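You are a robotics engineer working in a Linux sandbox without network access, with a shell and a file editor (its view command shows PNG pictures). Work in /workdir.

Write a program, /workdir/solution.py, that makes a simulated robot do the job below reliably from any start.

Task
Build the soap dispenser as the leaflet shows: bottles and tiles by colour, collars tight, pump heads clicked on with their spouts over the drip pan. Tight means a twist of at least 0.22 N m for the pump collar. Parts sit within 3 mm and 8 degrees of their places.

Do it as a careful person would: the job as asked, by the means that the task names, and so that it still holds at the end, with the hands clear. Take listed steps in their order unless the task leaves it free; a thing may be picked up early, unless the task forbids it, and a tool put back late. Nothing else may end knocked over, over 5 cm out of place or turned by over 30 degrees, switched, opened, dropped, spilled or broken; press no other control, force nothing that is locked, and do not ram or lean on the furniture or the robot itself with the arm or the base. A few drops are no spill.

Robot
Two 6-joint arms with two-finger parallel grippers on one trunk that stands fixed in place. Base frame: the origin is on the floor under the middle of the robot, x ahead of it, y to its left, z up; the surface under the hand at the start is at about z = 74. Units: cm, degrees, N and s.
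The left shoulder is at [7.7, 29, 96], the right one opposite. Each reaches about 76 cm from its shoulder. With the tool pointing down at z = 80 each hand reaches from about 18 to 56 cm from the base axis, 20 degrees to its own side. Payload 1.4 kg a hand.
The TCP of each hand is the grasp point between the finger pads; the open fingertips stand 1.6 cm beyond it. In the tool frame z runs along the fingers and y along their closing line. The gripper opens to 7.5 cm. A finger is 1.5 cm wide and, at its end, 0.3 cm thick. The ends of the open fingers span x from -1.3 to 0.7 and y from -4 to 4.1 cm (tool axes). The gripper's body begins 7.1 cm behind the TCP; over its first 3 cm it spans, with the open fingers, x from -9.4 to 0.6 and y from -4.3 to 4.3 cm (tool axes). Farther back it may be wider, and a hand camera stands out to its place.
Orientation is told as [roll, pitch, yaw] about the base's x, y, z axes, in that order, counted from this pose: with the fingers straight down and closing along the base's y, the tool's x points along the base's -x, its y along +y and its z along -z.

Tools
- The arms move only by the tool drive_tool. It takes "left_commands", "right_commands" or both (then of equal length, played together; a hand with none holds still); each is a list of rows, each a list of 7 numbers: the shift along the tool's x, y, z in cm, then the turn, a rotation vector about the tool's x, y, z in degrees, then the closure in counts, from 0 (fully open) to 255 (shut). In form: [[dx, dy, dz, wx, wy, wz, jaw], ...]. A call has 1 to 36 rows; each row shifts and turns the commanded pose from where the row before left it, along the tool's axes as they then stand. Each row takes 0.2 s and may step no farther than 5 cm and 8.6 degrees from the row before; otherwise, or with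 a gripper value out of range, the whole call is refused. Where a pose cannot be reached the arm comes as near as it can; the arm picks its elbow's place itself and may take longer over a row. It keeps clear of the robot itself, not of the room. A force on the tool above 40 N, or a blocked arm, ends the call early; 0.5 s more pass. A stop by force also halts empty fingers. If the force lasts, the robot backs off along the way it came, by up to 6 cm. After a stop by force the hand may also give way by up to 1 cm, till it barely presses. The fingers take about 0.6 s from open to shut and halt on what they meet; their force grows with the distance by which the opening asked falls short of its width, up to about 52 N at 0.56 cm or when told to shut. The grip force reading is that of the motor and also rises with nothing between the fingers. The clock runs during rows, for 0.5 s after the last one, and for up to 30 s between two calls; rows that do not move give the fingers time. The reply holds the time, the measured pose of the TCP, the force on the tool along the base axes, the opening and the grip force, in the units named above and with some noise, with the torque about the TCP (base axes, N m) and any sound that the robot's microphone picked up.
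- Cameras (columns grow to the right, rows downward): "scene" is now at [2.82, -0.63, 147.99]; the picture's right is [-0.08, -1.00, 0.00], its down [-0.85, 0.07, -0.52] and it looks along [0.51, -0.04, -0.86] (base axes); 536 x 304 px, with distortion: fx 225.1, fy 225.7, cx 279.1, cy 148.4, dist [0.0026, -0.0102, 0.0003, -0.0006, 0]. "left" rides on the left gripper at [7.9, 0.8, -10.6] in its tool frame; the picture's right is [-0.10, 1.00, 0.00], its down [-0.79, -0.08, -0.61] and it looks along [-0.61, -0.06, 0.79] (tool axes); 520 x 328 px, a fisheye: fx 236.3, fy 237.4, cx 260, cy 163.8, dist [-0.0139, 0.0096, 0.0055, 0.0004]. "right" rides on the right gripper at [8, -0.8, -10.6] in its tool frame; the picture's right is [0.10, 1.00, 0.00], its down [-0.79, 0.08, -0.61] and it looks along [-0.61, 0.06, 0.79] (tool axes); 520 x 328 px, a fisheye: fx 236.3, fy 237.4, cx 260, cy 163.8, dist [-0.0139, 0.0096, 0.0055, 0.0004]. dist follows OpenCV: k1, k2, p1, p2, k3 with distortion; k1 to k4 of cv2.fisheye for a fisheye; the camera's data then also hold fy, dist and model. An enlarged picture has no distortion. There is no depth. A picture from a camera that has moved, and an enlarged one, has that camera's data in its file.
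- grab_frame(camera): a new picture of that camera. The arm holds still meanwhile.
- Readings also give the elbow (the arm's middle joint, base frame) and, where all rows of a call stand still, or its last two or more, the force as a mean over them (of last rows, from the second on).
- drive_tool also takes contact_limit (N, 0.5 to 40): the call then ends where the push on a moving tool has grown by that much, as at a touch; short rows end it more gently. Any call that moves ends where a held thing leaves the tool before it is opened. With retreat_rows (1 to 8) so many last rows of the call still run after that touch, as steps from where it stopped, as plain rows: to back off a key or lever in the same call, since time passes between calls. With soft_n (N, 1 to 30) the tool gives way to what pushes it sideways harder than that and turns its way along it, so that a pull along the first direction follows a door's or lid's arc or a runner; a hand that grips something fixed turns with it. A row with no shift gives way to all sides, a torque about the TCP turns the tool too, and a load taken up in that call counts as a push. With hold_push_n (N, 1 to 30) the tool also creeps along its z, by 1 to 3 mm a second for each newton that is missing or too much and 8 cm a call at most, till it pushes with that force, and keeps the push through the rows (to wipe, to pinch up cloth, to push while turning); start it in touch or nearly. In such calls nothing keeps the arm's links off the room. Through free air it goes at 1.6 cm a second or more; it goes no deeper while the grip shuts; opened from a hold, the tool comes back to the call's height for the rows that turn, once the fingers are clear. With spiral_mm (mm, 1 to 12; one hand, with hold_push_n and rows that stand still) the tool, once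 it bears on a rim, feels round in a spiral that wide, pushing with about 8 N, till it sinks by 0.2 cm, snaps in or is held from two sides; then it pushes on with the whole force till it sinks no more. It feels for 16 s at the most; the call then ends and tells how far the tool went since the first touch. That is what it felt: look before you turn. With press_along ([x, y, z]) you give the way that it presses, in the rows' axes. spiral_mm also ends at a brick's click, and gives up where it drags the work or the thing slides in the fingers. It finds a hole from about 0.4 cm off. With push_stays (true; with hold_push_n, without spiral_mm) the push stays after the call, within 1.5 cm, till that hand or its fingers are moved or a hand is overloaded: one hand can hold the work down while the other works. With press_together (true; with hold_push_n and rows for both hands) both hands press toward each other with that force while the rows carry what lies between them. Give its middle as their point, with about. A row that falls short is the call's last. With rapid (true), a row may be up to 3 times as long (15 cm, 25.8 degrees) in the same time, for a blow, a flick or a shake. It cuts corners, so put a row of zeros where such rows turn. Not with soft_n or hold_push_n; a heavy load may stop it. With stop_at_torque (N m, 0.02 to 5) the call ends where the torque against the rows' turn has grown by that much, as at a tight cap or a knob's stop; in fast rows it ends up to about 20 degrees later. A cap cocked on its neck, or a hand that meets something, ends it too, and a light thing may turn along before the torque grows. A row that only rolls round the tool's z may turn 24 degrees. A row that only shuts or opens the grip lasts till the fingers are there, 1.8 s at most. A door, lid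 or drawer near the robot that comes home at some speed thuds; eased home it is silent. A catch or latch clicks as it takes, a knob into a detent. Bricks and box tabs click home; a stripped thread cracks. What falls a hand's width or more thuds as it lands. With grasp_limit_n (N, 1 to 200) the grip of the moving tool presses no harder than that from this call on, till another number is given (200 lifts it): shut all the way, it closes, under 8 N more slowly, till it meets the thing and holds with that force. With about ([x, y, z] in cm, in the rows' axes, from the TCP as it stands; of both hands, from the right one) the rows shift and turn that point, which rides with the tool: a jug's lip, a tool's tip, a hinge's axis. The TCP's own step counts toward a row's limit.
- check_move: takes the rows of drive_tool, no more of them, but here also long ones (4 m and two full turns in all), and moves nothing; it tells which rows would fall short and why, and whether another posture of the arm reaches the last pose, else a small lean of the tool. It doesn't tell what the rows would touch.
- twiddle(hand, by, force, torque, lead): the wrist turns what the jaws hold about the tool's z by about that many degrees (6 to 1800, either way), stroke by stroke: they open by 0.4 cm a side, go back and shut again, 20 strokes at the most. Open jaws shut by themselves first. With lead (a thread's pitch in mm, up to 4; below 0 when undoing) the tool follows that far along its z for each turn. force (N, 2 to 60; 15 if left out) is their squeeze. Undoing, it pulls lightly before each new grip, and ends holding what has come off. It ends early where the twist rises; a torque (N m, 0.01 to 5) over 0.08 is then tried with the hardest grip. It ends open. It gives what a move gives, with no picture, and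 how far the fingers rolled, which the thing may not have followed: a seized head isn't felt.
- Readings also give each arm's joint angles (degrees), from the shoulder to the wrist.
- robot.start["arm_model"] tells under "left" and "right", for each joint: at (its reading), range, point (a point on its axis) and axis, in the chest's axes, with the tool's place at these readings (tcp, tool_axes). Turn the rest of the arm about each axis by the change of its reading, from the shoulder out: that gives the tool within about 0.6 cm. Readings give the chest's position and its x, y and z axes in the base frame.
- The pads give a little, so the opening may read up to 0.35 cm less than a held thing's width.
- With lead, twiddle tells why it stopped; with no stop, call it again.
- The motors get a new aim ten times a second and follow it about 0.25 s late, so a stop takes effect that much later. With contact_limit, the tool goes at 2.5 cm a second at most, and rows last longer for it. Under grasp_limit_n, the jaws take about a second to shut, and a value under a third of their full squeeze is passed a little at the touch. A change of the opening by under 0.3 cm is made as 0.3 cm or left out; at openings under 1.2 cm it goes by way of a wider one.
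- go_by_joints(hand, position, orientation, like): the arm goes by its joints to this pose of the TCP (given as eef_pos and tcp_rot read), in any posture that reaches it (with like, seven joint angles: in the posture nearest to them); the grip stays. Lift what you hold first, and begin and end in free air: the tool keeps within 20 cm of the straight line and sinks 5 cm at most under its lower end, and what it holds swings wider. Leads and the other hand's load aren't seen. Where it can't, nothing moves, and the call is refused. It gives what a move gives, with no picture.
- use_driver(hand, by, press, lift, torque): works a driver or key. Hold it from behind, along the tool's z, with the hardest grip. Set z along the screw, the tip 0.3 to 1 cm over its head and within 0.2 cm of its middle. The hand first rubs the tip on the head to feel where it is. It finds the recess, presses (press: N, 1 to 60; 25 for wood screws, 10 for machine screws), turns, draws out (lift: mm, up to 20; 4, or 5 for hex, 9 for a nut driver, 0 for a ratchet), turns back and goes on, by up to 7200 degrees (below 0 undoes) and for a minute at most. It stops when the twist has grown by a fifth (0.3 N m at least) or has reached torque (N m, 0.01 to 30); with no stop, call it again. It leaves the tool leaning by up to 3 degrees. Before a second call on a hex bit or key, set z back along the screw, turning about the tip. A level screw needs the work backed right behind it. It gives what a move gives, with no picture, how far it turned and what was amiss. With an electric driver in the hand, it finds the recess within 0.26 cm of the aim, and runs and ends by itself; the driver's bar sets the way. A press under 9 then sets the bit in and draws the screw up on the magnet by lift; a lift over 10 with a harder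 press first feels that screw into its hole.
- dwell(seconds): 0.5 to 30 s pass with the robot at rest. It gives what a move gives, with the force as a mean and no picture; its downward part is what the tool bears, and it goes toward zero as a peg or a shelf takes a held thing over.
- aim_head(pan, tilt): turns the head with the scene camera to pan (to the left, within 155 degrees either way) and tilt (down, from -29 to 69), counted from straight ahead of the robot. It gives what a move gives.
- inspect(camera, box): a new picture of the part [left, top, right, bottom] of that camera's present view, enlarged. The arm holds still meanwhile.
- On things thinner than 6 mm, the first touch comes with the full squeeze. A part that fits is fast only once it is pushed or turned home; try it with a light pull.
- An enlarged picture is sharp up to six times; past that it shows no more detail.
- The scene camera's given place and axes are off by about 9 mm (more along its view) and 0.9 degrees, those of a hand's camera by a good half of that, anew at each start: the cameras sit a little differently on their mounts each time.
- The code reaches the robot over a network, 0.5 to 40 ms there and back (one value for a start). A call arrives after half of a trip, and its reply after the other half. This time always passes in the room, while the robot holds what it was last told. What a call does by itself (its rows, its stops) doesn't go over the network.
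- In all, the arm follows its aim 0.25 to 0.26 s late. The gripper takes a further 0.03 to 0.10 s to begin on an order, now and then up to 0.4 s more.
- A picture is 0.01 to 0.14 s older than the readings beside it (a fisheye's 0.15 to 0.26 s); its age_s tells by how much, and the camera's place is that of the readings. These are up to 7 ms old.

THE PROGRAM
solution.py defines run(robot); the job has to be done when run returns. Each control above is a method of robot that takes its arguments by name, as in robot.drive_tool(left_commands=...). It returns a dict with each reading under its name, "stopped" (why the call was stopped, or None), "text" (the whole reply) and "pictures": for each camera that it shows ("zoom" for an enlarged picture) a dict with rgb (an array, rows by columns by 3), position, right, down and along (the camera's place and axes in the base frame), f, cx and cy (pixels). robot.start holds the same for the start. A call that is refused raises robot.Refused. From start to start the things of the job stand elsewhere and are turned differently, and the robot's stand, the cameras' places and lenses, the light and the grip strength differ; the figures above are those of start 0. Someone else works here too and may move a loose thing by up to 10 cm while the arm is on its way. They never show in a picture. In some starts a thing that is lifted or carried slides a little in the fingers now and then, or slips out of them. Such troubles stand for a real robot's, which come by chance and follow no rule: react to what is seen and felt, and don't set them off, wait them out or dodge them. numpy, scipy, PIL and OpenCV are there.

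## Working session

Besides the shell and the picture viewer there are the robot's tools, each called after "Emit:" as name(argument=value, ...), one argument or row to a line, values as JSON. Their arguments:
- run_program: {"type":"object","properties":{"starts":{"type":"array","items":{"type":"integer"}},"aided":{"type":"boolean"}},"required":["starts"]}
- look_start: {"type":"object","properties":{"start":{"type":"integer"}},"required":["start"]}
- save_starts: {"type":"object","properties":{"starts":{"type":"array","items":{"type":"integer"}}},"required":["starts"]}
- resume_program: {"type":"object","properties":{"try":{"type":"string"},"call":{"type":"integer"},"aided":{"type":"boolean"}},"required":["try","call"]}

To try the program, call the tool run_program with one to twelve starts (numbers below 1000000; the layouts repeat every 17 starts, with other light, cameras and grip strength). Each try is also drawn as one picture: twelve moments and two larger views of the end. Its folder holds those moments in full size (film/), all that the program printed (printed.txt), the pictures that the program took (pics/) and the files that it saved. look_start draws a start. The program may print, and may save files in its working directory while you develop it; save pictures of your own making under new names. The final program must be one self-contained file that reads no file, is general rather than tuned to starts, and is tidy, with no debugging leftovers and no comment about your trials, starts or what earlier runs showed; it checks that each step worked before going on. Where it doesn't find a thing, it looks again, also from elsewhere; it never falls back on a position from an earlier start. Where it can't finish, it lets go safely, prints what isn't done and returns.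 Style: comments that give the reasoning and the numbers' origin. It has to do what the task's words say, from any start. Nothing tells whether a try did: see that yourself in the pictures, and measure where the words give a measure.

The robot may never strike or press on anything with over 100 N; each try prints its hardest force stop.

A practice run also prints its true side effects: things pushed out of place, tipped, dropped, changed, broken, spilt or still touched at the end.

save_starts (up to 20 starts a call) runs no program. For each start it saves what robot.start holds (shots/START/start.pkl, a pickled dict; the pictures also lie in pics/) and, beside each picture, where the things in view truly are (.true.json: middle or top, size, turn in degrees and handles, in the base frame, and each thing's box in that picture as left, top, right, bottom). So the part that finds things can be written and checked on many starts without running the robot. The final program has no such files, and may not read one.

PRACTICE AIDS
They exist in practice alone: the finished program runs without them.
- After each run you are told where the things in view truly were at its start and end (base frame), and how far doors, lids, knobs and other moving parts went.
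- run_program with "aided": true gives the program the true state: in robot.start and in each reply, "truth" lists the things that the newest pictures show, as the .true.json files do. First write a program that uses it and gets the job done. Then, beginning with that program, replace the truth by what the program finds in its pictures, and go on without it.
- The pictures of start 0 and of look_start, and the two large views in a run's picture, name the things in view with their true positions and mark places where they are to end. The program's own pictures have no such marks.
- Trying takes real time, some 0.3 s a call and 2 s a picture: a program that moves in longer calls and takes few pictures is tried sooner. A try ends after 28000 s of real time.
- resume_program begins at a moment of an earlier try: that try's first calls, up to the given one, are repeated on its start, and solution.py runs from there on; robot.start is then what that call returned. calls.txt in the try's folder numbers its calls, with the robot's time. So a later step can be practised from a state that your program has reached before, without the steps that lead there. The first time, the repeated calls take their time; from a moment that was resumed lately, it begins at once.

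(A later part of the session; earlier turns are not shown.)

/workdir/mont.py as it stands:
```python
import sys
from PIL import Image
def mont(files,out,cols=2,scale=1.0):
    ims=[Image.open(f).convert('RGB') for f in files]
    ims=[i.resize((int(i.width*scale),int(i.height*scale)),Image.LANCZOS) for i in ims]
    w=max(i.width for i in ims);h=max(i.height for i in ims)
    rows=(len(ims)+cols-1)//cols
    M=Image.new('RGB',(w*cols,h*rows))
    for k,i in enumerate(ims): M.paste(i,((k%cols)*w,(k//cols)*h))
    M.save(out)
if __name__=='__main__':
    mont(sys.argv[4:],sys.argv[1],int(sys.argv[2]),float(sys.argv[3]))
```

Emit:
run_program(
  starts=[0,1,3,8,10,12,14,16],
  aided=true,
)

```text
start 0: the program ran to its end; ended at 1486 s after 1273 calls; force stops 0; side effects: none; picture: runs/021_start0/film.png
truly, at the start (base frame, cm): green refill bottle middle [65.4, 21.3, 79.3], turned -139.0 degrees; green name tile middle [42.5, 12.4, 76.4], turned -90.0 degrees; pump insert middle [55.5, -25.5, 82.1], turned -90.0 degrees; pink refill bottle middle [57.0, 15.5, 80.2], turned 159.0 degrees; pink name tile middle [42.5, 28.0, 76.4], turned -90.0 degrees; pump insert middle [55.5, -31.0, 82.1], turned -90.0 degrees; orange refill bottle middle [58.1, 29.2, 80.2], turned -87.0 degrees; orange name tile middle [42.5, 20.2, 76.4], turned -90.0 degrees; pump insert middle [55.5, -36.5, 82.1], turned -90.0 degrees; black yoke middle [38.0, -5.0, 76.2], turned -90.0 degrees; steel drip pan middle [38.3, 25.4, 75.6], turned 85.0 degrees; pump collar middle [52.1, -19.9, 75.9], turned -164.0 degrees; pump head middle [30.3, -21.2, 75.8], turned -78.0 degrees; pump collar middle [47.7, -29.3, 75.9], turned 66.0 degrees; pump head middle [33.4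, -30.4, 75.8], turned -62.0 degrees; pump collar middle [43.6, -42.9, 75.9], turned -175.0 degrees
truly, at the end (base frame, cm): green refill bottle middle [66.9, -0.2, 79.7], turned -162.0 degrees; green name tile middle [48.7, 1.6, 78.0], turned -90.0 degrees; pump insert middle [67.4, -0.1, 81.6], turned -71.0 degrees; pink refill bottle middle [61.9, -3.6, 80.8], turned 138.0 degrees; pink name tile middle [48.7, -5.0, 78.0], turned -90.0 degrees; pump insert middle [62.3, -3.6, 82.7], turned -129.0 degrees; orange refill bottle middle [54.4, -9.8, 82.0], turned -96.0 degrees; orange name tile middle [48.7, -11.6, 78.0], turned -90.0 degrees; pump insert middle [55.6, -8.5, 83.2], turned -86.0 degrees; black yoke middle [62.4, -3.4, 84.1], turned -146.0 degrees; steel drip pan middle [45.5, -5.0, 77.2], turned -90.0 degrees; pump collar middle [62.9, -3.3, 85.5], turned 156.0 degrees; pump head middle [30.3, -21.2, 75.8], turned -78.0 degrees; pump collar middle [68.1, 0.2, 84.3], turned 73.0 degrees; pump head middle [33.4, -30.4, 75.8], turned -62.0 degrees; pump collar middle [47.4, -23.2, 75.9], turned -83.0 degrees
orange collar: it does not go in
orange collar: it does not sit right
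orange collar: it does not go in
collar: it is not to be seen where it was put
orange collar: the hand does not settle at the collar
orange collar: the hand does not settle at the collar
orange collar: it does not go in
orange collar: it does not go in
orange collar: it is not to be seen where it was put
Not done: orange collar, green pump head, pink pump head, orange pump head

start 1: the program did not end by itself; ended at 1026 s after 698 calls; force stops 0; side effects: none; picture: runs/021_start1/film.png
truly, at the start (base frame, cm): green refill bottle middle [54.0, 20.2, 80.2], turned -90.0 degrees; green name tile middle [42.5, 12.4, 76.4], turned -90.0 degrees; pump insert middle [55.5, -25.5, 82.1], turned -90.0 degrees; pink refill bottle middle [54.0, 12.4, 80.2], turned -90.0 degrees; pink name tile middle [42.5, 28.0, 76.4], turned -90.0 degrees; pump insert middle [55.5, -31.0, 82.1], turned -90.0 degrees; orange refill bottle middle [68.6, 22.6, 76.3], turned 90.0 degrees; orange name tile middle [42.5, 20.2, 76.4], turned -90.0 degrees; pump insert middle [55.5, -36.5, 82.1], turned -90.0 degrees; black yoke middle [38.0, -5.0, 76.2], turned -90.0 degrees; steel drip pan middle [34.0, 20.0, 75.6], turned -90.0 degrees; pump collar middle [50.7, -21.1, 75.9], turned -148.0 degrees; pump head middle [34.1, -23.4, 75.8], turned -113.0 degrees; pump collar middle [50.5, -37.3, 75.9], turned -4.0 degrees; pump head middle [40.0, -36.2, 75.8], turned 139.0 degrees; pump collar middle [50.0, -43.3, 75.9], turned 50.0 degrees
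truly, at the end (base frame, cm): green refill bottle middle [52.5, 1.6, 81.8], turned -1.0 degrees; green name tile middle [48.7, 1.6, 78.0], turned -90.0 degrees; pump insert middle [52.5, 1.7, 83.7], turned -91.0 degrees; pink refill bottle middle [52.5, -5.0, 81.8], turned -1.0 degrees; pink name tile middle [48.7, -5.0, 78.0], turned -90.0 degrees; pump insert middle [52.5, -5.0, 83.7], turned -89.0 degrees; orange refill bottle middle [52.6, -11.6, 81.8], turned 90.0 degrees; orange name tile middle [48.8, -11.6, 78.0], turned -90.0 degrees; pump insert middle [52.5, -11.6, 83.7], turned -90.0 degrees; black yoke middle [52.5, -5.0, 84.9], turned -90.0 degrees; steel drip pan middle [45.4, -4.9, 77.2], turned -90.0 degrees; pump collar middle [52.5, -5.0, 86.6], turned -165.0 degrees; pump head middle [34.2, -23.4, 75.8], turned -113.0 degrees; pump collar middle [52.5, 1.6, 86.6], turned -16.0 degrees; pump head middle [40.0, -36.2, 75.8], turned 139.0 degrees; pump head middle [33.5, -37.7, 75.8], turned 176.0 degrees
green tile: it does not sit right
green tile: it does not sit right
orange collar: no hand can take it there
orange collar: no hand can take it there
orange collar: no hand can take it there

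start 3: the program ran to its end; ended at 1194 s after 871 calls; force stops 0; side effects: none; picture: runs/021_start3/film.png
truly, at the start (base frame, cm): green refill bottle middle [59.0, 25.2, 80.2], turned -90.0 degrees; green name tile middle [47.5, 17.4, 76.4], turned -90.0 degrees; pump insert middle [60.5, -20.5, 82.1], turned -90.0 degrees; pink refill bottle middle [55.6, 18.2, 80.2], turned -16.0 degrees; pink name tile middle [47.5, 33.0, 76.4], turned -90.0 degrees; pump insert middle [60.5, -26.0, 82.1], turned -90.0 degrees; orange refill bottle middle [69.9, 30.4, 79.3], turned 47.0 degrees; orange name tile middle [47.5, 25.2, 76.4], turned -90.0 degrees; pump insert middle [60.5, -31.5, 82.1], turned -90.0 degrees; black yoke middle [43.0, 0.0, 76.2], turned -90.0 degrees; steel drip pan middle [39.0, 25.0, 75.6], turned -90.0 degrees; pump collar middle [51.0, -19.0, 75.9], turned -90.0 degrees; pump head middle [43.4, -15.5, 75.8], turned -95.0 degrees; pump collar middle [48.0, -29.0, 75.9], turned 73.0 degrees; pump head middle [35.1, -27.3, 75.8], turned 60.0 degrees; pump collar middle [52.7, -38.1, 75.9], turned 168.0 degrees
truly, at the end (base frame, cm): green refill bottle middle [57.6, 6.6, 81.8], turned -91.0 degrees; green name tile middle [53.8, 6.6, 78.0], turned -90.0 degrees; pump insert middle [57.6, 6.5, 83.7], turned -141.0 degrees; pink refill bottle middle [57.6, 0.0, 81.8], turned 0.0 degrees; pink name tile middle [53.8, 0.0, 78.0], turned -90.0 degrees; pump insert middle [57.6, 0.0, 83.7], turned -80.0 degrees; orange refill bottle middle [57.5, -6.6, 81.8], turned -1.0 degrees; orange name tile middle [53.8, -6.5, 78.0], turned -90.0 degrees; pump insert middle [57.6, -6.6, 83.7], turned -91.0 degrees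; black yoke middle [57.6, 0.0, 84.9], turned -90.0 degrees; steel drip pan middle [50.5, 0.0, 77.2], turned -90.0 degrees; pump collar middle [57.6, 6.6, 86.6], turned -123.0 degrees; pump head middle [55.5, 6.5, 90.2], turned -90.0 degrees; pump collar middle [57.6, 0.0, 86.6], turned 103.0 degrees; pump head middle [55.5, -6.6, 90.2], turned -90.0 degrees; pump collar middle [57.5, -6.6, 86.6], turned -149.0 degrees
The dispenser is built.

start 8: the program ran to its end; ended at 1143 s after 658 calls; force stops 0; side effects: none; picture: runs/021_start8/film.png
truly, at the start (base frame, cm): green refill bottle middle [49.4, 20.4, 80.2], turned -103.0 degrees; green name tile middle [42.5, 7.4, 76.4], turned -90.0 degrees; pump insert middle [55.5, -30.5, 82.1], turned -90.0 degrees; pink refill bottle middle [50.5, 8.5, 80.2], turned 116.0 degrees; pink name tile middle [42.5, 23.0, 76.4], turned -90.0 degrees; pump insert middle [55.5, -36.0, 82.1], turned -90.0 degrees; orange refill bottle middle [64.0, 26.3, 79.7], turned 129.0 degrees; orange name tile middle [42.5, 15.2, 76.4], turned -90.0 degrees; pump insert middle [55.5, -41.5, 82.1], turned -90.0 degrees; black yoke middle [38.0, -10.0, 76.2], turned -90.0 degrees; steel drip pan middle [33.3, 19.7, 75.6], turned 66.0 degrees; pump collar middle [46.3, -26.8, 75.9], turned 125.0 degrees; pump head middle [30.3, -26.7, 75.8], turned -9.0 degrees; pump collar middle [44.9, -34.9, 75.9], turned 77.0 degrees; pump head middle [35.9, -36.0, 75.8], turned -90.0 degrees; pump collar middle [39.6, -48.1, 75.9], turned -98.0 degrees
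truly, at the end (base frame, cm): green refill bottle middle [52.3, -3.4, 81.8], turned -91.0 degrees; green name tile middle [48.5, -3.5, 78.0], turned -89.0 degrees; pump insert middle [52.6, -16.7, 83.7], turned -59.0 degrees; pink refill bottle middle [52.4, -10.0, 81.8], turned 89.0 degrees; pink name tile middle [48.6, -10.1, 78.0], turned -89.0 degrees; pump insert middle [52.3, -3.3, 83.7], turned -40.0 degrees; orange refill bottle middle [52.5, -16.7, 81.8], turned 91.0 degrees; orange name tile middle [48.6, -16.6, 78.0], turned -89.0 degrees; pump insert middle [52.4, -10.0, 83.7], turned -45.0 degrees; black yoke middle [52.3, -10.0, 84.9], turned -89.0 degrees; steel drip pan middle [45.3, -10.0, 77.2], turned 91.0 degrees; pump collar middle [52.4, -10.0, 86.6], turned 92.0 degrees; pump head middle [30.3, -26.7, 75.8], turned -9.0 degrees; pump collar middle [52.3, -3.4, 86.6], turned 92.0 degrees; pump head middle [35.9, -36.0, 75.8], turned -90.0 degrees; pump collar middle [39.6, -48.1, 75.9], turned -98.0 degrees
green tile: it does not sit right
green tile: it does not sit right
orange collar: no hand can take it there
orange collar: no hand can take it there
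orange collar: no hand can take it there
orange collar: no hand can take it there
orange collar: no hand can take it there
orange collar: no hand can take it there
orange collar: no hand can take it there
orange collar: no hand can take it there
Not done: orange collar, green pump head, pink pump head, orange pump head

start 10: the program ran to its end; ended at 470 s after 443 calls; force stops 0; side effects: none; picture: runs/021_start10/film.png
truly, at the start (base frame, cm): green refill bottle middle [48.9, 16.4, 80.2], turned -94.0 degrees; green name tile middle [32.5, 7.4, 76.4], turned -90.0 degrees; pump insert middle [45.5, -30.5, 82.1], turned -90.0 degrees; pink refill bottle middle [38.3, 8.3, 80.2], turned -66.0 degrees; pink name tile middle [32.5, 23.0, 76.4], turned -90.0 degrees; pump insert middle [45.5, -36.0, 82.1], turned -90.0 degrees; orange refill bottle middle [42.3, 24.5, 80.2], turned 86.0 degrees; orange name tile middle [32.5, 15.2, 76.4], turned -90.0 degrees; pump insert middle [45.5, -41.5, 82.1], turned -90.0 degrees; black yoke middle [28.0, -10.0, 76.2], turned -90.0 degrees; steel drip pan middle [23.1, 20.0, 75.6], turned -85.0 degrees; pump collar middle [36.0, -29.0, 75.9], turned -90.0 degrees; pump head middle [30.7, -27.2, 75.8], turned -171.0 degrees; pump collar middle [36.4, -34.3, 75.9], turned -19.0 degrees; pump head middle [21.5, -39.3, 75.8], turned -88.0 degrees; pump collar middle [34.6, -41.7, 75.9], turned -155.0 degrees
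truly, at the end (base frame, cm): green refill bottle middle [49.0, 16.4, 80.2], turned -94.0 degrees; green name tile middle [38.6, -3.4, 78.0], turned -90.0 degrees; pump insert middle [45.6, -30.5, 82.1], turned -90.0 degrees; pink refill bottle middle [38.4, 8.3, 80.2], turned -66.0 degrees; pink name tile middle [32.6, 23.0, 76.4], turned -90.0 degrees; pump insert middle [45.6, -36.0, 82.1], turned -90.0 degrees; orange refill bottle middle [42.4, 24.5, 80.2], turned 86.0 degrees; orange name tile middle [33.9, 15.1, 75.7], turned -88.0 degrees; pump insert middle [45.6, -41.5, 82.1], turned -90.0 degrees; black yoke middle [28.1, -10.0, 76.2], turned -90.0 degrees; steel drip pan middle [23.2, 20.0, 75.6], turned -85.0 degrees; pump collar middle [36.1, -29.0, 75.9], turned -90.0 degrees; pump head middle [30.8, -27.2, 75.8], turned -171.0 degrees; pump collar middle [36.5, -34.3, 75.9], turned -19.0 degrees; pump head middle [21.6, -39.3, 75.8], turned -88.0 degrees; pump collar middle [34.7, -41.7, 75.9], turned -155.0 degrees
green tile: it does not go in
green tile: it does not sit right
orange tile: it does not go in
orange tile: the arm was stopped: None
orange tile: the orange tile is not where it was
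orange tile: the orange tile is not where it was
orange tile: the orange tile is not where it was
orange tile: the orange tile is not where it was
orange tile: the orange tile is not where it was
orange tile: the orange tile is not where it was
Not done: pink tile, orange tile, drip pan, green bottle, pink bottle, orange bottle, yoke, green pump insert, pink pump insert, orange pump insert, green collar, pink collar, orange collar, green pump head, pink pump head, orange pump head

start 12: the program ran to its end; ended at 1466 s after 953 calls; force stops 0; side effects: none; picture: runs/021_start12/film.png
truly, at the start (base frame, cm): green refill bottle middle [44.0, 15.2, 80.2], turned -90.0 degrees; green name tile middle [32.5, 7.4, 76.4], turned -90.0 degrees; pump insert middle [45.5, -30.5, 82.1], turned -90.0 degrees; pink refill bottle middle [39.0, 8.3, 80.2], turned -5.0 degrees; pink name tile middle [32.5, 23.0, 76.4], turned -90.0 degrees; pump insert middle [45.5, -36.0, 82.1], turned -90.0 degrees; orange refill bottle middle [56.5, 15.0, 76.3], turned 74.0 degrees; orange name tile middle [32.5, 15.2, 76.4], turned -90.0 degrees; pump insert middle [45.5, -41.5, 82.1], turned -90.0 degrees; black yoke middle [28.0, -10.0, 76.2], turned -90.0 degrees; steel drip pan middle [24.0, 15.0, 75.6], turned -90.0 degrees; pump collar middle [35.8, -27.8, 75.9], turned -102.0 degrees; pump head middle [25.9, -29.0, 75.8], turned -90.0 degrees; pump collar middle [33.5, -37.9, 75.9], turned 57.0 degrees; pump head middle [27.1, -37.4, 75.8], turned 169.0 degrees; pump collar middle [29.5, -44.3, 75.9], turned -114.0 degrees
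truly, at the end (base frame, cm): green refill bottle middle [42.5, -3.4, 81.8], turned -1.0 degrees; green name tile middle [38.8, -3.4, 78.0], turned -90.0 degrees; pump insert middle [42.6, -3.4, 83.7], turned -30.0 degrees; pink refill bottle middle [42.5, -10.0, 81.8], turned -1.0 degrees; pink name tile middle [38.7, -10.0, 78.0], turned -90.0 degrees; pump insert middle [42.6, -10.0, 83.7], turned -53.0 degrees; orange refill bottle middle [42.5, -16.6, 81.8], turned 89.0 degrees; orange name tile middle [38.7, -16.6, 78.0], turned -90.0 degrees; pump insert middle [42.5, -16.7, 83.7], turned -59.0 degrees; black yoke middle [42.4, -9.9, 84.9], turned -90.0 degrees; steel drip pan middle [35.5, -9.9, 77.2], turned -90.0 degrees; pump collar middle [42.5, -3.4, 86.6], turned -10.0 degrees; pump head middle [40.4, -10.0, 90.2], turned -90.0 degrees; pump collar middle [42.5, -10.0, 86.6], turned -32.0 degrees; pump head middle [40.5, -3.4, 90.1], turned -90.0 degrees; pump collar middle [42.5, -16.6, 86.6], turned -140.0 degrees
pink pump head: the pump head is not where it was
orange pump head: it is nowhere to be seen
orange pump head: it is nowhere to be seen
orange pump head: it is nowhere to be seen
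orange pump head: it is nowhere to be seen
orange pump head: it is nowhere to be seen
orange pump head: it is nowhere to be seen
orange pump head: it is nowhere to be seen
orange pump head: it is nowhere to be seen
Not done: orange pump head

start 14: the program ran to its end; ended at 1552 s after 1320 calls; force stops 0; side effects: none; picture: runs/021_start14/film.png
truly, at the start (base frame, cm): green refill bottle middle [66.8, 32.0, 76.3], turned -152.0 degrees; green name tile middle [42.5, 17.4, 76.4], turned -90.0 degrees; pump insert middle [55.5, -20.5, 82.1], turned -90.0 degrees; pink refill bottle middle [54.0, 17.4, 80.2], turned -90.0 degrees; pink name tile middle [42.5, 33.0, 76.4], turned -90.0 degrees; pump insert middle [55.5, -26.0, 82.1], turned -90.0 degrees; orange refill bottle middle [51.4, 36.1, 80.2], turned 165.0 degrees; orange name tile middle [42.5, 25.2, 76.4], turned -90.0 degrees; pump insert middle [55.5, -31.5, 82.1], turned -90.0 degrees; black yoke middle [38.0, 0.0, 76.2], turned -90.0 degrees; steel drip pan middle [34.5, 21.8, 75.6], turned 74.0 degrees; pump collar middle [43.1, -16.6, 75.9], turned 25.0 degrees; pump head middle [34.6, -19.3, 75.8], turned 80.0 degrees; pump collar middle [44.0, -27.5, 75.9], turned -120.0 degrees; pump head middle [28.1, -27.3, 75.8], turned -86.0 degrees; pump collar middle [49.0, -33.2, 75.9], turned -168.0 degrees
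truly, at the end (base frame, cm): green refill bottle middle [52.7, 6.6, 81.8], turned -90.0 degrees; green name tile middle [48.9, 6.6, 78.0], turned -90.0 degrees; pump insert middle [52.7, 0.1, 83.7], turned -120.0 degrees; pink refill bottle middle [52.7, 0.1, 81.8], turned -91.0 degrees; pink name tile middle [48.9, 0.0, 78.0], turned -90.0 degrees; pump insert middle [52.7, 6.6, 83.7], turned -100.0 degrees; orange refill bottle middle [52.6, -6.6, 81.8], turned 179.0 degrees; orange name tile middle [48.8, -6.6, 78.0], turned -90.0 degrees; pump insert middle [52.5, -6.6, 83.7], turned -86.0 degrees; black yoke middle [52.7, -0.1, 84.9], turned -91.0 degrees; steel drip pan middle [45.5, 0.0, 77.2], turned -90.0 degrees; pump collar middle [52.7, 6.6, 86.6], turned 18.0 degrees; pump head middle [50.6, 0.1, 90.1], turned -91.0 degrees; pump collar middle [52.7, 0.1, 86.6], turned -104.0 degrees; pump head middle [50.5, 6.6, 90.2], turned -92.0 degrees; pump collar middle [52.6, -6.6, 86.6], turned 178.0 degrees
green tile: it does not go in
pink bottle: it does not go in
orange bottle: it does not go in
yoke: the hand does not settle at the yoke
The dispenser is built.

start 16: the program ran to its end; ended at 532 s after 262 calls; force stops 0; side effects: none; picture: runs/021_start16/film.png
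truly, at the start (base frame, cm): green refill bottle middle [69.3, 29.4, 79.3], turned 90.0 degrees; green name tile middle [47.5, 22.4, 76.4], turned -90.0 degrees; pump insert middle [60.5, -15.5, 82.1], turned -90.0 degrees; pink refill bottle middle [53.2, 21.9, 80.2], turned 115.0 degrees; pink name tile middle [47.5, 38.0, 76.4], turned -90.0 degrees; pump insert middle [60.5, -21.0, 82.1], turned -90.0 degrees; orange refill bottle middle [58.3, 42.9, 80.2], turned -119.0 degrees; orange name tile middle [47.5, 30.2, 76.4], turned -90.0 degrees; pump insert middle [60.5, -26.5, 82.1], turned -90.0 degrees; black yoke middle [43.0, 5.0, 76.2], turned -90.0 degrees; steel drip pan middle [39.6, 35.6, 75.6], turned -113.0 degrees; pump collar middle [50.2, -10.2, 75.9], turned -54.0 degrees; pump head middle [39.3, -9.9, 75.8], turned 91.0 degrees; pump collar middle [51.0, -21.0, 75.9], turned -90.0 degrees; pump head middle [40.9, -21.0, 75.8], turned -90.0 degrees; pump collar middle [48.6, -30.8, 75.9], turned 147.0 degrees
truly, at the end (base frame, cm): green refill bottle middle [57.6, 11.6, 81.8], turned 90.0 degrees; green name tile middle [53.7, 11.6, 78.0], turned -89.0 degrees; pump insert middle [60.5, -15.5, 82.1], turned -90.0 degrees; pink refill bottle middle [57.5, 5.0, 81.8], turned 180.0 degrees; pink name tile middle [53.7, 5.0, 78.0], turned -90.0 degrees; pump insert middle [60.5, -21.0, 82.1], turned -90.0 degrees; orange refill bottle middle [57.5, -1.6, 81.8], turned -90.0 degrees; orange name tile middle [53.7, -1.5, 78.0], turned -90.0 degrees; pump insert middle [60.5, -26.5, 82.1], turned -90.0 degrees; black yoke middle [43.0, 5.0, 76.2], turned -90.0 degrees; steel drip pan middle [50.4, 5.1, 77.2], turned 90.0 degrees; pump collar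 middle [50.2, -10.2, 75.9], turned -54.0 degrees; pump head middle [39.3, -9.9, 75.8], turned 91.0 degrees; pump collar middle [51.0, -21.0, 75.9], turned -90.0 degrees; pump head middle [40.9, -21.0, 75.8], turned -90.0 degrees; pump collar middle [48.6, -30.8, 75.9], turned 147.0 degrees
yoke: no hand can take it there
yoke: no hand can take it there
yoke: no hand can take it there
yoke: no hand can take it there
yoke: no hand can take it there
yoke: no hand can take it there
yoke: no hand can take it there
yoke: no hand can take it there
Not done: yoke, green pump insert, pink pump insert, orange pump insert, green collar, pink collar, orange collar, green pump head, pink pump head, orange pump head
```

```bash
cd /workdir; cat > tmp/ov.sh <<'EOF'
#!/bin/sh
grep -E "=====|RESULT|TROUBLE|BLOCKED|SLID|STROKES|ROOM|CHECKP" /workdir/runs/$1/say.txt | sed "s/ \+/ /g; s/CHECKPOINT/CK/; s/cpu.*//; s/final //; s/tilts //" | cut -c1-${2:-130}
EOF
cat > tmp/sec.sh <<'EOF'
#!/bin/sh
# sec.sh run t0 t1 [exclude regex] [width]
awk -v a=$2 -v b=$3 '$1>=a && $1<=b' /workdir/runs/$1/say.txt | grep -vE "${4:-guess|   >|travel|place_head}" | sed "s/ \+/ /g; s/\[ /[/g; s/ \]/]/g; s/('stops so far', '[^']*')//" | cut -c1-${5:-170}
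EOF
chmod +x tmp/ov.sh tmp/sec.sh; tmp/ov.sh 021_start0 | sed -n '/green collar/,$p' | head -50
```

```text
504 CK 463 green collar 
504 ===== green collar right True 35.0 35.0 cost 6.38 [52.86 1.68 86.25] 
535 RESULT collar True [-0.05 -0.05 0.1 0.31 -0.16 -0.01] 
535 STROKES 7.74 left 42.0 -30.0 (-60, 60) 
685 RESULT collar True [-0.01 0.03 -0.02 0.65 -0.68 0.01] 1093.48 
685 CK 553 pink collar 
685 ===== pink collar right True 28.07 28.0 cost 5.83 [52.93 -4.92 86.25] 
722 RESULT collar True [-0. 0.01 0.05 -0.25 -0.66 -0.01] 
722 STROKES 6.34 right 35.0 30.0 (-60, 60) 
860 RESULT collar True [-0.03 -0.01 -0.02 0.05 -0.2 -0.01] 1090.23 
860 CK 648 orange collar 
860 ===== orange collar right True 17.94 20.0 cost 5.08 [ 53.01 -11.52 86.25] 
889 BLOCKED 0 
893 SLID [ 0.05 -0.01 -0.08 0.05 -1.03 -0.55] 
898 BLOCKED 1 
912 BLOCKED 2 
915 SLID [ 0.12 -0. 0.09 -0.07 -1.28 -0.37] 
925 BLOCKED 3 
926 TROUBLE orange collar it does not go in 
947 RESULT collar True [-0.14 -0.12 0.03 -0.08 -0.1 -0.03] 
949 CK 763 orange collar 
949 ===== orange collar right True 19.91 20.0 cost 4.37 [ 53.01 -11.52 86.25] 
979 BLOCKED 0 
983 SLID [-0.07 -0.01 0.37 -0.12 0.17 0.87] 
995 BLOCKED 1 
1009 RESULT collar True [ 0.39 0.06 0.32 -0.2 3.67 0.71] 
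1009 TROUBLE orange collar it does not sit right 
1012 CK 833 orange collar 
1012 ===== orange collar right True 24.32 28.0 cost 4.07 [ 53.01 -11.52 86.25] 
1041 BLOCKED 0 
1052 BLOCKED 1 
1066 BLOCKED 2 
1070 SLID [-0.09 0. 0.11 0.3 1.18 0.21] 
1082 SLID [-0.04 -0.01 0. -0.2 5.27 -1.32] 
1082 BLOCKED 3 
1084 TROUBLE orange collar it does not go in 
1101 BLOCKED 0 
1104 RESULT collar False [0. 0. 0. 0. 0. 0.] 
1107 CK 952 orange collar 
1111 ===== orange collar right False 0.42 0.0 cost 10.09 [34.04 -0.39 76.55] 
1144 TROUBLE orange collar the hand does not settle at the collar 
1146 CK 975 orange collar 
1146 ===== orange collar right False 0.78 0.0 cost 10.17 [34.04 -0.39 76.55] 
1173 TROUBLE orange collar the hand does not settle at the collar 
1176 CK 990 orange collar 
1176 ===== orange collar right False 0.88 0.0 cost 10.11 [34.04 -0.39 76.55] 
1218 RESULT collar True [-0.15 -0.17 -0.05 0.27 -0.16 0.47] 
1218 ===== orange collar left True 35.69 54.0 cost 7.02 [ 53.01 -11.52 86.25] 
1254 BLOCKED 0 
1258 SLID [ 0.09 0.02 -0.21 -0.12 -0.02 -0.29] 
```

```bash
cd /workdir && tmp/sec.sh 021_start0 860 899 "guess|travel|place_head|CHECK" 200
```

```text
860 > r 6 [52.68 -5.28 91.11] lag [-0.1 0.09 -0.25] [-0.01 0.05 0.26] F [0.58 0.11 -2.02] M [0.01 -0.03 -0.01] w 4.2 0.1 
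860 locate right [0.03 0.02 -0.03 -0.07 0.11 -0.19] sd [0.19 0.18 0.21] [0.01 0.02 0.02] 0.67 572 [f431]
860 fit collar [-0.03 -0.01 -0.02 0.05 -0.2 -0.01] [0.02 0.04 0.03 0.4 0.36 0.13] sup 0.83 score 0.45 142 [f432]
860 fit collar [-0.05 -0.05 0.01 0.08 -0.03 -0.] [0.02 0.05 0.03 0.42 0.38 0.13] sup 0.87 score 0.46 149 [f433]
860 RESULT collar True [-0.03 -0.01 -0.02 0.05 -0.2 -0.01] 1090.23 
860 TRUTH [('black yoke', [52.6, -5.0, 84.9], -90.0, 0), ('pump collar', [52.5, -5.0, 86.6], -163.0, 0)] 
860 ===== orange collar right final True tilts 17.94 20.0 cost 5.08 [53.01 -11.52 86.25] 
867 > r 22 [44.62 -43. 81.04] lag [0.11 0.16 0.06] [0.22 0.11 0.21] F [-0.15 -0.54 1.67] M [0.06 0.06 -0.03] w 4.88 0.0 
867 locate right [0. 0.11 -0.03 0.25 0.1 -0.27] sd [0.22 0.18 0.15] [0.04 0.03 0.06] 0.88 149 [f434]
867 fit collar [-0.07 0.1 0.2 2.35 0. 0.38] [0.01 0.03 0.04 0.37 0.41 3.91] sup 0.98 score 0.58 211 [f435]
867 fit collar [-0.07 0.09 0.21 2.3 -0.19 -3.06] [0.01 0.03 0.04 0.38 0.49 7.4] sup 0.98 score 0.59 212 [f436]
867 pick miss [0.12 0.1 3.84] 1.94 
869 > r 7 [44.6 -43.13 77.1] lag [0.1 -0.12 -0.03] [-0.17 0.43 -0.08] F [-3.77 2.24 1.28] M [-0.04 0.02 -0.03] w 4.88 0.1 
869 locate right [0.04 0.14 -0.03 0.17 -0.04 0.07] sd [0.16 0.12 0.11] [0.05 0.04 0.04] 0.87 132 [f437]
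869 fit collar [0.02 0.01 -0.07 0.17 -0.02 -0.01] [0.01 0.04 0.03 0.35 0.36 1.51] sup 0.94 score 0.52 213 [f438]
869 fit collar [0.02 0.01 -0.07 0.18 -0.02 -0.09] [0.01 0.04 0.03 0.36 0.37 4.97] sup 0.93 score 0.52 211 [f439]
869 pick miss [0.12 0.02 -0.02] 0.39 
871 > r 2 [44.61 -43.04 77.] lag [0.07 -0.13 -0.12] [-0.13 0.14 -0.18] F [0.42 0.03 0.25] M [-0.01 -0.03 0.01] w 3.25 30.6 {'grasp_limit_n': 30} 
873 > r 6 [44.67 -43.09 80.52] lag [0.15 -0.09 -0.14] [-0.1 0.25 -0.15] F [0.54 -0.08 -2.4] M [-0.01 -0.04 0.02] w 3.25 30.8 
878 > r 21 [52.74 -11.73 94.21] lag [-0.14 -0.03 0.03] [-0.08 0.51 0.29] F [8.14 3.56 1.73] M [0.03 0.04 0.02] w 3.21 29.3 
878 locate right [-0. -0.01 -0.17 0.19 0.27 0.08] sd [0.17 0.19 0.19] [0.02 0.01 0.03] 0.8 555 [f440]
878 fit collar [0.04 -0.01 -0.04 0.01 -0.63 -0.03] [0.02 0.01 0.03 0.46 0.32 1.02] sup 0.95 score 0.47 191 [f441]
878 fit collar [0.06 -0.01 -0.08 0. -0.98 -0.52] [0.03 0.01 0.04 2.05 0.38 5.56] sup 0.93 score 0.5 190 [f442]
880 > r 6 [52.82 -11.59 92.62] lag [-0.06 -0.07 0.06] [0.09 0.13 -0.09] F [1.85 1.13 0.3] M [0.02 -0.07 0.] w 3.21 28.9 
880 locate right [0.04 -0.04 -0.07 0.03 0.04 0.01] sd [0.11 0.12 0.11] [0.02 0.01 0.03] 0.76 571 [f443]
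880 fit collar [0.03 -0.01 -0.04 0.03 -0.66 -0.04] [0.02 0.01 0.04 0.46 0.33 1.02] sup 0.89 score 0.46 181 [f444]
880 fit collar [0.05 -0.01 -0.08 -0.04 -1.03 -0.69] [0.03 0.01 0.04 2.04 0.38 5.5] sup 0.9 score 0.51 187 [f445]
880 align [-0.02 -0.11 0.03 0.05 0.11 -0.09] 
882 > r 6 [52.78 -11.61 92.5] lag [-0.08 -0.1 -0.02] [-0.24 0.17 -0.18] F [6.94 2.83 1.29] M [-0.01 0.06 -0.05] w 3.21 28.7 
882 locate right [-0.02 0.01 0.01 -0. 0.03 0.03] sd [0.05 0.05 0.05] [0.02 0.01 0.02] 0.76 579 [f446]
882 fit collar [0.03 -0.01 -0.04 0.07 -0.62 -0.06] [0.02 0.01 0.03 0.46 0.33 1.02] sup 0.89 score 0.47 182 [f447]
882 fit collar [0.06 -0.01 -0.08 0.14 -1.04 -0.48] [0.03 0.01 0.04 2.05 0.39 5.55] sup 0.89 score 0.51 182 [f448]
882 align [-0.12 -0.1 -0.01 -0.25 0.26 -0.15] 
884 > r 6 [52.74 -11.5 92.53] lag [-0.13 0.02 0.] [0.09 0.26 -0.13] F [1.14 0.87 -0.54] M [0. 0.03 -0.04] w 3.21 29.4 
884 locate right [-0.01 0.02 0.01 0.03 0.01 0.01] sd [0.05 0.05 0.05] [0.02 0.01 0.02] 0.75 564 [f449]
884 fit collar [0.03 -0.01 -0.04 0.07 -0.68 -0.06] [0.02 0.01 0.03 0.46 0.32 1.02] sup 0.9 score 0.47 185 [f450]
884 fit collar [0.05 -0.01 -0.06 0.05 -1. -0.71] [0.03 0.01 0.04 2.04 0.38 5.53] sup 0.91 score 0.51 189 [f451]
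884 align [-0.15 0.04 0.02 0.11 0.22 -0.13] 
886 > r 6 [52.82 -11.43 92.59] lag [-0.05 0.09 0.03] [0.11 0.2 -0.23] F [4.43 2.23 1.41] M [-0.03 0.01 0.] w 3.21 28.6 
886 locate right [0. -0.02 -0.04 0. 0.05 -0.11] sd [0.06 0.06 0.07] [0.02 0.01 0.02] 0.75 569 [f452]
886 fit collar [0.03 -0.01 -0.04 0.07 -0.64 -0.06] [0.02 0.01 0.03 0.46 0.32 1.02] sup 0.91 score 0.47 185 [f453]
886 fit collar [0.05 -0.02 -0.06 0.09 -0.96 -0.68] [0.03 0.01 0.04 2.04 0.38 5.52] sup 0.89 score 0.5 185 [f454]
886 align [-0.06 0.06 0.03 0.1 0.25 -0.27] 
886 TRUTH [('pump collar', [52.4, -11.6, 91.6], 105.0, 1), ('pump collar', [52.5, -5.0, 86.6], -163.0, 0)] 
889 > r 15 [52.99 -11.58 89.25] lag [0.11 -0.03 1.19] [0.16 -0.17 0.07] F [3.1 2. 2.5] M [-0.01 0.1 -0.02] w 3.21 29.1 {'contact_limit': 12} stopped in row 12 (right hand): the force on the tool chang
889 locate right [0.04 -0.12 0.03 0.15 0.02 0.1] sd [0.29 0.3 0.3] [0.02 0.01 0.02] 0.74 639 [f455]
889 fit collar [0.04 -0.01 -0.05 0.01 -0.66 0.] [0.02 0.01 0.03 0.46 0.32 1.02] sup 0.91 score 0.49 168 [f456]
889 fit collar [0.07 -0.01 -0.09 0.13 -0.98 0.09] [0.03 0.01 0.04 2.06 0.37 5.62] sup 0.93 score 0.55 172 [f457]
889 felt [0.11 -0.06 0.93 0.05 -0.12 -0.02] seen [0.14 -0.17 0.97 0.28 -0.11 0.05] 
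889 BLOCKED 0 
889 TRUTH [('pump collar', [52.6, -11.8, 88.3], 106.0, 0), ('pump collar', [52.5, -5.0, 86.6], -163.0, 0)] 
891 > r 6 [52.98 -11.57 92.94] lag [0.01 0.02 -0.21] [-0.07 -0.08 -0.03] F [-6.03 -2.24 -2.09] M [-0.03 -0.02 -0.01] w 3.21 29.4 
893 > r 6 [52.74 -11.61 92.18] lag [-0.14 -0.08 -0.33] [-0.03 0.17 -0.29] F [6.57 3.33 1.24] M [-0.02 0.01 -0.04] w 3.21 28.9 
893 locate right [-0.02 -0.04 -0.08 0.14 0.19 0.06] sd [0.17 0.18 0.18] [0.02 0.01 0.03] 0.77 589 [f458]
893 fit collar [0.03 -0.01 -0.04 0.06 -0.66 -0.05] [0.02 0.01 0.03 0.46 0.33 1.02] sup 0.91 score 0.47 182 [f459]
893 fit collar [0.05 -0.01 -0.08 0.05 -1.03 -0.55] [0.03 0.01 0.04 2.04 0.38 5.52] sup 0.9 score 0.52 186 [f460]
893 SLID [0.05 -0.01 -0.08 0.05 -1.03 -0.55] 
893 align [-0.19 -0.14 -0.39 -0.13 -0.02 0.3] 
895 > r 6 [52.71 -11.55 92.22] lag [-0.18 -0.04 -0.28] [-0.21 0.06 -0.26] F [4.25 2.41 1.3] M [-0.03 0.01 -0.05] w 3.21 29.6 
895 locate right [0.04 0. 0.01 0.04 -0.1 0.01] sd [0.07 0.07 0.07] [0.02 0.01 0.02] 0.74 575 [f461]
895 fit collar [0. -0. -0. 0.01 0.02 -0.02] [0.02 0.01 0.03 0.44 0.32 1.02] sup 0.9 score 0.5 185 [f462]
895 fit collar [0. 0. 0. -0.29 0.04 -0.92] [0.03 0.02 0.04 1.87 0.4 5.24] sup 0.9 score 0.5 184 [f463]
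895 align [-0.16 -0.04 -0.26 -0.14 0.02 -0.16] 
897 > r 6 [52.93 -11.53 92.3] lag [0.01 -0.03 -0.19] [-0.14 0.57 -0.3] F [-3.62 -1.31 -0.3] M [0.03 -0.02 0.01] w 3.21 29.5 
897 locate right [-0.06 -0.02 -0.03 -0. 0.16 -0.] sd [0.1 0.1 0.11] [0.02 0.01 0.02] 0.74 564 [f464]
897 fit collar [-0. -0. 0. 0.05 0. -0.03] [0.02 0.01 0.03 0.44 0.32 1.02] sup 0.9 score 0.5 183 [f465]
897 fit collar [-0. 0. 0. -0.07 0.02 -0.43] [0.03 0.01 0.04 1.89 0.39 5.36] sup 0.9 score 0.5 182 [f466]
897 align [-0.06 -0.05 -0.23 -0.21 0.65 -0.29] 
897 TRUTH [('pump collar', [52.5, -11.7, 91.4], 105.0, 1), ('pump collar', [52.5, -5.0, 86.6], -163.0, 0)] 
898 > r 14 [52.8 -11.58 91.87] lag [-0.08 -0.04 3.64] [-0.22 0.6 -0.33] F [2.2 1.2 -1.4] M [0.01 -0.02 -0.03] w 3.21 29.4 {'contact_limit': 12} stopped in row 2 (right hand): the force on the tool cha
898 locate right [0.01 -0. -0.06 0.03 0.01 0.06] sd [0.25 0.27 0.27] [0.02 0.01 0.03] 0.76 587 [f467]
898 fit collar [0. -0. 0.01 0.07 0.03 -0.05] [0.02 0.01 0.03 0.44 0.32 1.02] sup 0.89 score 0.51 181 [f468]
898 fit collar [-0. -0. 0.01 -0.15 0.07 -0.87] [0.03 0.01 0.04 1.88 0.39 5.26] sup 0.88 score 0.52 182 [f469]
898 felt [-0.13 -0.08 3.57 -0.28 0.78 -0.32] seen [-0.12 -0.08 3.5 -0.27 0.82 -0.24] 
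898 BLOCKED 1 
898 TRUTH [('pump collar', [52.4, -11.7, 90.9], 105.0, 1), ('pump collar', [52.5, -5.0, 86.6], -163.0, 0)] 
```

```bash
cd /workdir && for s in 1 8 10 14; do echo == $s; tmp/sec.sh 021_start$s 0 3000 "guess|travel|place_head|CHECK|   >|locate|fit |FOUND|pick miss" 150 | sed -n '1,/green tile True/p' | head -24; done
```

```text
== 1
40 calibrate right [-0.01 0.41 -0.63 -0.07 -0.05 -0.13] 0.94 [f003]
40 calibrate right [0. -0. 0.04 0.01 -0. -0.01] 0.99 [f004]
55 calibrate left [0.03 0.55 -0.34 0.15 0.07 -0.14] 0.94 [f008]
55 calibrate left [0. 0.01 0.11 0.13 -0.01 -0.01] 0.99 [f009]
70 ===== green tile left final True tilts 28.03 28.0 cost 5.45 [47.89 -0.36 76.45] 
86 align [0.07 0.14 0.13 0.09 -0.19 0.23] 
88 align [-0.05 0.02 0.08 0.21 -0.08 0.23] 
88 TRUTH [('green name tile', [48.6, 1.6, 79.5], -90.0, 0), ('orange name tile', [42.5, 20.2, 76.4], -90.0, 0)] 
91 felt [-0.02 0.09 -0.19 0.23 -0.16 0.13] seen [0. 0.05 -0.18 0.17 -0.17 0.3] 
94 RESULT green tile True [-0.04 0.03 0.05 -0.06 10.46 -0.07] 
== 8
41 calibrate right [0.23 0.29 0.92 -0.04 -0.12 -0.1] 0.97 [f003]
41 calibrate right [0.01 -0.02 0.13 -0.02 -0.02 -0.] 1.0 [f004]
56 calibrate left [-0.28 -0.21 -0.74 0.12 -0.03 0.03] 0.96 [f008]
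56 calibrate left [-0. 0. 0.02 0.04 -0. -0.01] 0.99 [f009]
72 ===== green tile left final True tilts 27.98 28.0 cost 5.45 [48.01 -2.41 76.45] 
86 align [0.1 0.18 0.19 0. -0.14 -0.1] 
88 align [0.02 0.01 0. 0.16 -0.11 0.13] 
88 TRUTH [('green name tile', [48.7, -3.4, 79.2], -89.0, 1), ('orange name tile', [42.5, 15.2, 76.4], -90.0, 0)] 
90 felt [0.03 0.04 -0.03 0.06 -0.12 0.02] seen [-0.03 0.01 -0.19 0.08 0.16 0.24] 
93 RESULT green tile True [-0.04 0.01 0.05 -0.21 10.44 -0.11] 
== 10
43 calibrate right [0.07 -0.1 0.07 0.08 0.13 0.07] 0.93 [f003]
43 calibrate right [-0. -0. 0.07 0.05 0.02 0.] 0.99 [f004]
57 calibrate left [0.12 -0.12 -0.02 0.24 0.23 0.03] 0.92 [f008]
57 calibrate left [-0. 0. 0.07 0.1 0. -0.] 0.99 [f009]
73 ===== green tile right final True tilts 28.01 28.0 cost 6.41 [39.45 -2.75 76.45] 
97 SLID [0.09 -0. -0.35 0.17 -10.87 0.12] 
97 align [0.23 0.01 0.39 0.14 -10.78 -0.22] 
100 align [-0.14 0.1 0.37 0.18 0.02 0.09] 
102 align [0.03 -0.09 0.48 0.14 0.08 0.08] 
104 align [0.03 -0. 0.5 0.33 0.06 0.19] 
104 TRUTH [('green name tile', [38.9, -3.4, 79.7], -90.0, 11), ('orange name tile', [32.5, 15.2, 76.4], -90.0, 0)] 
106 felt [-0.09 -0.1 1.72 0.17 0.25 0.19] seen [-0.1 -0.11 1.68 0.18 0.31 0.22] 
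106 BLOCKED 0 
106 TRUTH [('green name tile', [38.7, -3.6, 79.6], -90.0, 11), ('orange name tile', [32.5, 15.2, 76.4], -90.0, 0)] 
109 align [0.07 -0.07 0.6 -0.43 -0.18 -0.48] 
111 align [-0.16 0.14 0.38 0.01 0.14 0.16] 
113 align [-0.22 0.04 0.38 -0.06 0.48 -0.15] 
115 align [-0.25 0.02 0.27 -0.06 0.4 0.25] 
117 align [-0.17 -0.02 0.39 -0.23 0.31 -0.07] 
117 TRUTH [('green name tile', [38.7, -3.4, 79.6], -90.0, 11), ('orange name tile', [32.5, 15.2, 76.4], -90.0, 0)] 
118 felt [-0.39 -0.01 1.55 -0.12 0.7 0.23] seen [-0.43 -0.13 1.4 -0.31 1. 0.15] 
118 BLOCKED 1 
118 TRUTH [('green name tile', [38.4, -3.5, 79.4], -90.0, 12), ('orange name tile', [32.5, 15.2, 76.4], -90.0, 0)] 
122 align [0.04 -0.08 0.46 -0.16 -0.51 -0.62] 
== 14
39 calibrate right [0.21 0.58 -0.77 0.14 -0.18 0.15] 0.95 [f003]
39 calibrate right [0. 0.01 0.09 0.12 0. 0.01] 1.0 [f004]
54 calibrate left [-0.14 0.06 0.34 0.18 -0.11 0.31] 0.92 [f008]
54 calibrate left [0.01 0. 0.05 0.09 -0.04 0.04] 0.99 [f009]
69 ===== green tile left final True tilts 28.01 28.0 cost 5.45 [50.37 6.23 76.45] 
82 SLID [0.15 0. -0.34 0.06 -10.79 0.01] 
82 align [0.15 0.16 0.26 0.13 -10.77 0.12] 
84 align [-0.07 -0.02 0.57 0.33 0.01 0.29] 
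86 align [-0.05 -0.33 0.31 -0.33 -0.4 -0.1] 
89 align [-0.11 -0.07 0.47 0.24 0. 0.16] 
91 align [-0.02 -0.08 0.57 0.25 -0. 0.22] 
91 TRUTH [('green name tile', [48.8, 6.5, 79.8], -90.0, 11), ('orange name tile', [42.5, 25.2, 76.4], -90.0, 0)] 
92 felt [-0.1 -0.01 1.82 0.48 0.1 0.23] seen [-0.15 0.03 1.72 0.6 0.2 0.14] 
92 BLOCKED 0 
92 TRUTH [('green name tile', [48.7, 6.6, 79.8], -90.0, 11), ('orange name tile', [42.5, 25.2, 76.4], -90.0, 0)] 
96 align [-0.08 -0.09 0.59 -0.15 -0.01 -0.12] 
98 align [-0.12 -0.03 0.5 -0.24 -0.47 -0.32] 
100 align [-0.19 0.03 0.5 0.08 0.03 0.03] 
102 align [-0.2 0. 0.5 -0.05 0.05 0.05] 
104 align [-0.21 -0.01 0.48 -0.05 0.09 0.19] 
104 TRUTH [('green name tile', [48.6, 6.6, 79.7], -90.0, 11), ('orange name tile', [42.5, 25.2, 76.4], -90.0, 0)] 
105 felt [-0.27 0.08 1.81 0.49 0.03 0.18] seen [-0.24 0.1 1.62 0.55 0.14 0.31] 
105 BLOCKED 1 
105 TRUTH [('green name tile', [48.6, 6.7, 79.7], -90.0, 11), ('orange name tile', [42.5, 25.2, 76.4], -90.0, 0)] 
```

```bash
cd /workdir && tmp/sec.sh 021_start1 93 94 | head -5;  tmp/sec.sh 021_start14 79 82 | head -12
```

```text
94 locate left [0.11 -0.01 0.19 0.01 -0.15 -0.13] sd [0.17 0.17 0.19] [0.01 0.01 0.01] 0.93 1063 [f034]
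94 fit green tile [0.12 0.02 -0.04 0.41 0.07 0.7] [0.05 0.01 0.04 0.55 0.97 0.86] sup 0.69 score 0.38 67 [f035]
94 fit green tile [0.23 0.03 0.02 -0.06 10.46 -0.07] [0.05 0.01 0.02 0.62 1.33 1.58] sup 0.92 score 0.62 133 [f036]
94 RESULT green tile True [-0.04 0.03 0.05 -0.06 10.46 -0.07] 
94 TRUTH [('green name tile', [48.9, 1.6, 78.0], -90.0, 11), ('black yoke', [38.0, -5.0, 76.2], -90.0, 0)] 
80 locate left [0.19 -0.18 -0.1 -0.13 -0.07 -0.27] sd [0.22 0.23 0.23] [0.01 0.01 0.01] 0.93 931 [f019]
80 fit green tile [-0.06 0. -0.07 0.04 0.04 0.04] [0.03 0.01 0.04 0.57 0.58 0.58] sup 0.69 score 0.42 65 [f020]
80 fit green tile [0.17 0.01 -0.37 -0.05 -12.75 0.02] [0.03 0.02 0.07 1.01 0.63 0.48] sup 0.87 score 0.46 91 [f021]
82 locate left [0.1 0.13 0.04 0.04 -0.02 -0.04] sd [0.11 0.14 0.09] [0.01 0.01 0.01] 0.94 833 [f022]
82 fit green tile [-0.06 -0. -0.07 0.04 0.01 0.07] [0.03 0.01 0.03 0.57 0.58 0.58] sup 0.5 score 0.34 68 [f023]
82 fit green tile [0.15 0. -0.34 0.06 -10.79 0.01] [0.03 0.02 0.07 0.96 0.56 0.47] sup 0.87 score 0.55 122 [f024]
82 SLID [0.15 0. -0.34 0.06 -10.79 0.01] 
82 align [0.15 0.16 0.26 0.13 -10.77 0.12] 
```

```bash
cd /workdir && python3 mont.py tmp/m.jpg 2 0.75 runs/021_start14/f02{3,4}.jpg runs/021_start1/f03{2,6}.jpg; tmp/sec.sh 021_start1 88 94 "guess|locate"
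```

```text
88 > l 6 [47.43 -0.36 80.8] lag [-0.05 -0.02 0.1] [0.18 -0.12 0.36] F [0.24 -1. 1.41] M [0.04 0.01 0.04] w 4.32 28.3 
88 fit green tile [-0.06 -0. -0.06 0.04 -0. 0.01] [0.03 0.01 0.03 0.57 0.58 0.61] sup 0.53 score 0.35 73 [f029]
88 fit green tile [0.18 0.01 -0.31 0.74 -11.71 0.52] [0.04 0.02 0.07 1.06 0.72 0.58] sup 0.8 score 0.36 112 [f030]
88 align [-0.05 0.02 0.08 0.21 -0.08 0.23] 
88 TRUTH [('green name tile', [48.6, 1.6, 79.5], -90.0, 0), ('orange name tile', [42.5, 20.2, 76.4], -90.0, 0)] 
91 > l 7 [47.47 -0.28 79.33] lag [-0.01 0.02 0.16] [0.1 -0.23 0.41] F [-0.12 -0.36 1.51] M [0. -0.01 0.03] w 4.32 28.3 
91 fit green tile [-0.06 0. -0.06 0.02 0.02 -0.03] [0.04 0.02 0.04 0.59 0.6 0.62] sup 0.96 score 0.5 66 [f032]
91 fit green tile [-0.08 0. -0.04 -0. 2.59 -0.06] [0.09 0.03 0.09 1.9 4.69 1.87] sup 0.96 score 0.51 65 [f033]
91 felt [-0.02 0.09 -0.19 0.23 -0.16 0.13] seen [0. 0.05 -0.18 0.17 -0.17 0.3] 
92 > l 2 [47.47 -0.28 79.27] lag [0. 0.03 0.12] [0.18 -0.33 0.06] F [0.82 -1.17 0.79] M [0.08 0.04 0.03] w 5.22 0.0 
94 > l 6 [47.33 -0.27 83.05] lag [-0.05 0.11 -0.13] [0.11 0. 0.06] F [0.91 -1.59 -1.59] M [0.08 0. 0.02] w 5.22 0.1 
94 fit green tile [0.12 0.02 -0.04 0.41 0.07 0.7] [0.05 0.01 0.04 0.55 0.97 0.86] sup 0.69 score 0.38 67 [f035]
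94 fit green tile [0.23 0.03 0.02 -0.06 10.46 -0.07] [0.05 0.01 0.02 0.62 1.33 1.58] sup 0.92 score 0.62 133 [f036]
94 RESULT green tile True [-0.04 0.03 0.05 -0.06 10.46 -0.07] 
94 TRUTH [('green name tile', [48.9, 1.6, 78.0], -90.0, 11), ('black yoke', [38.0, -5.0, 76.2], -90.0, 0)] 
94 TROUBLE green tile it does not sit right 
```

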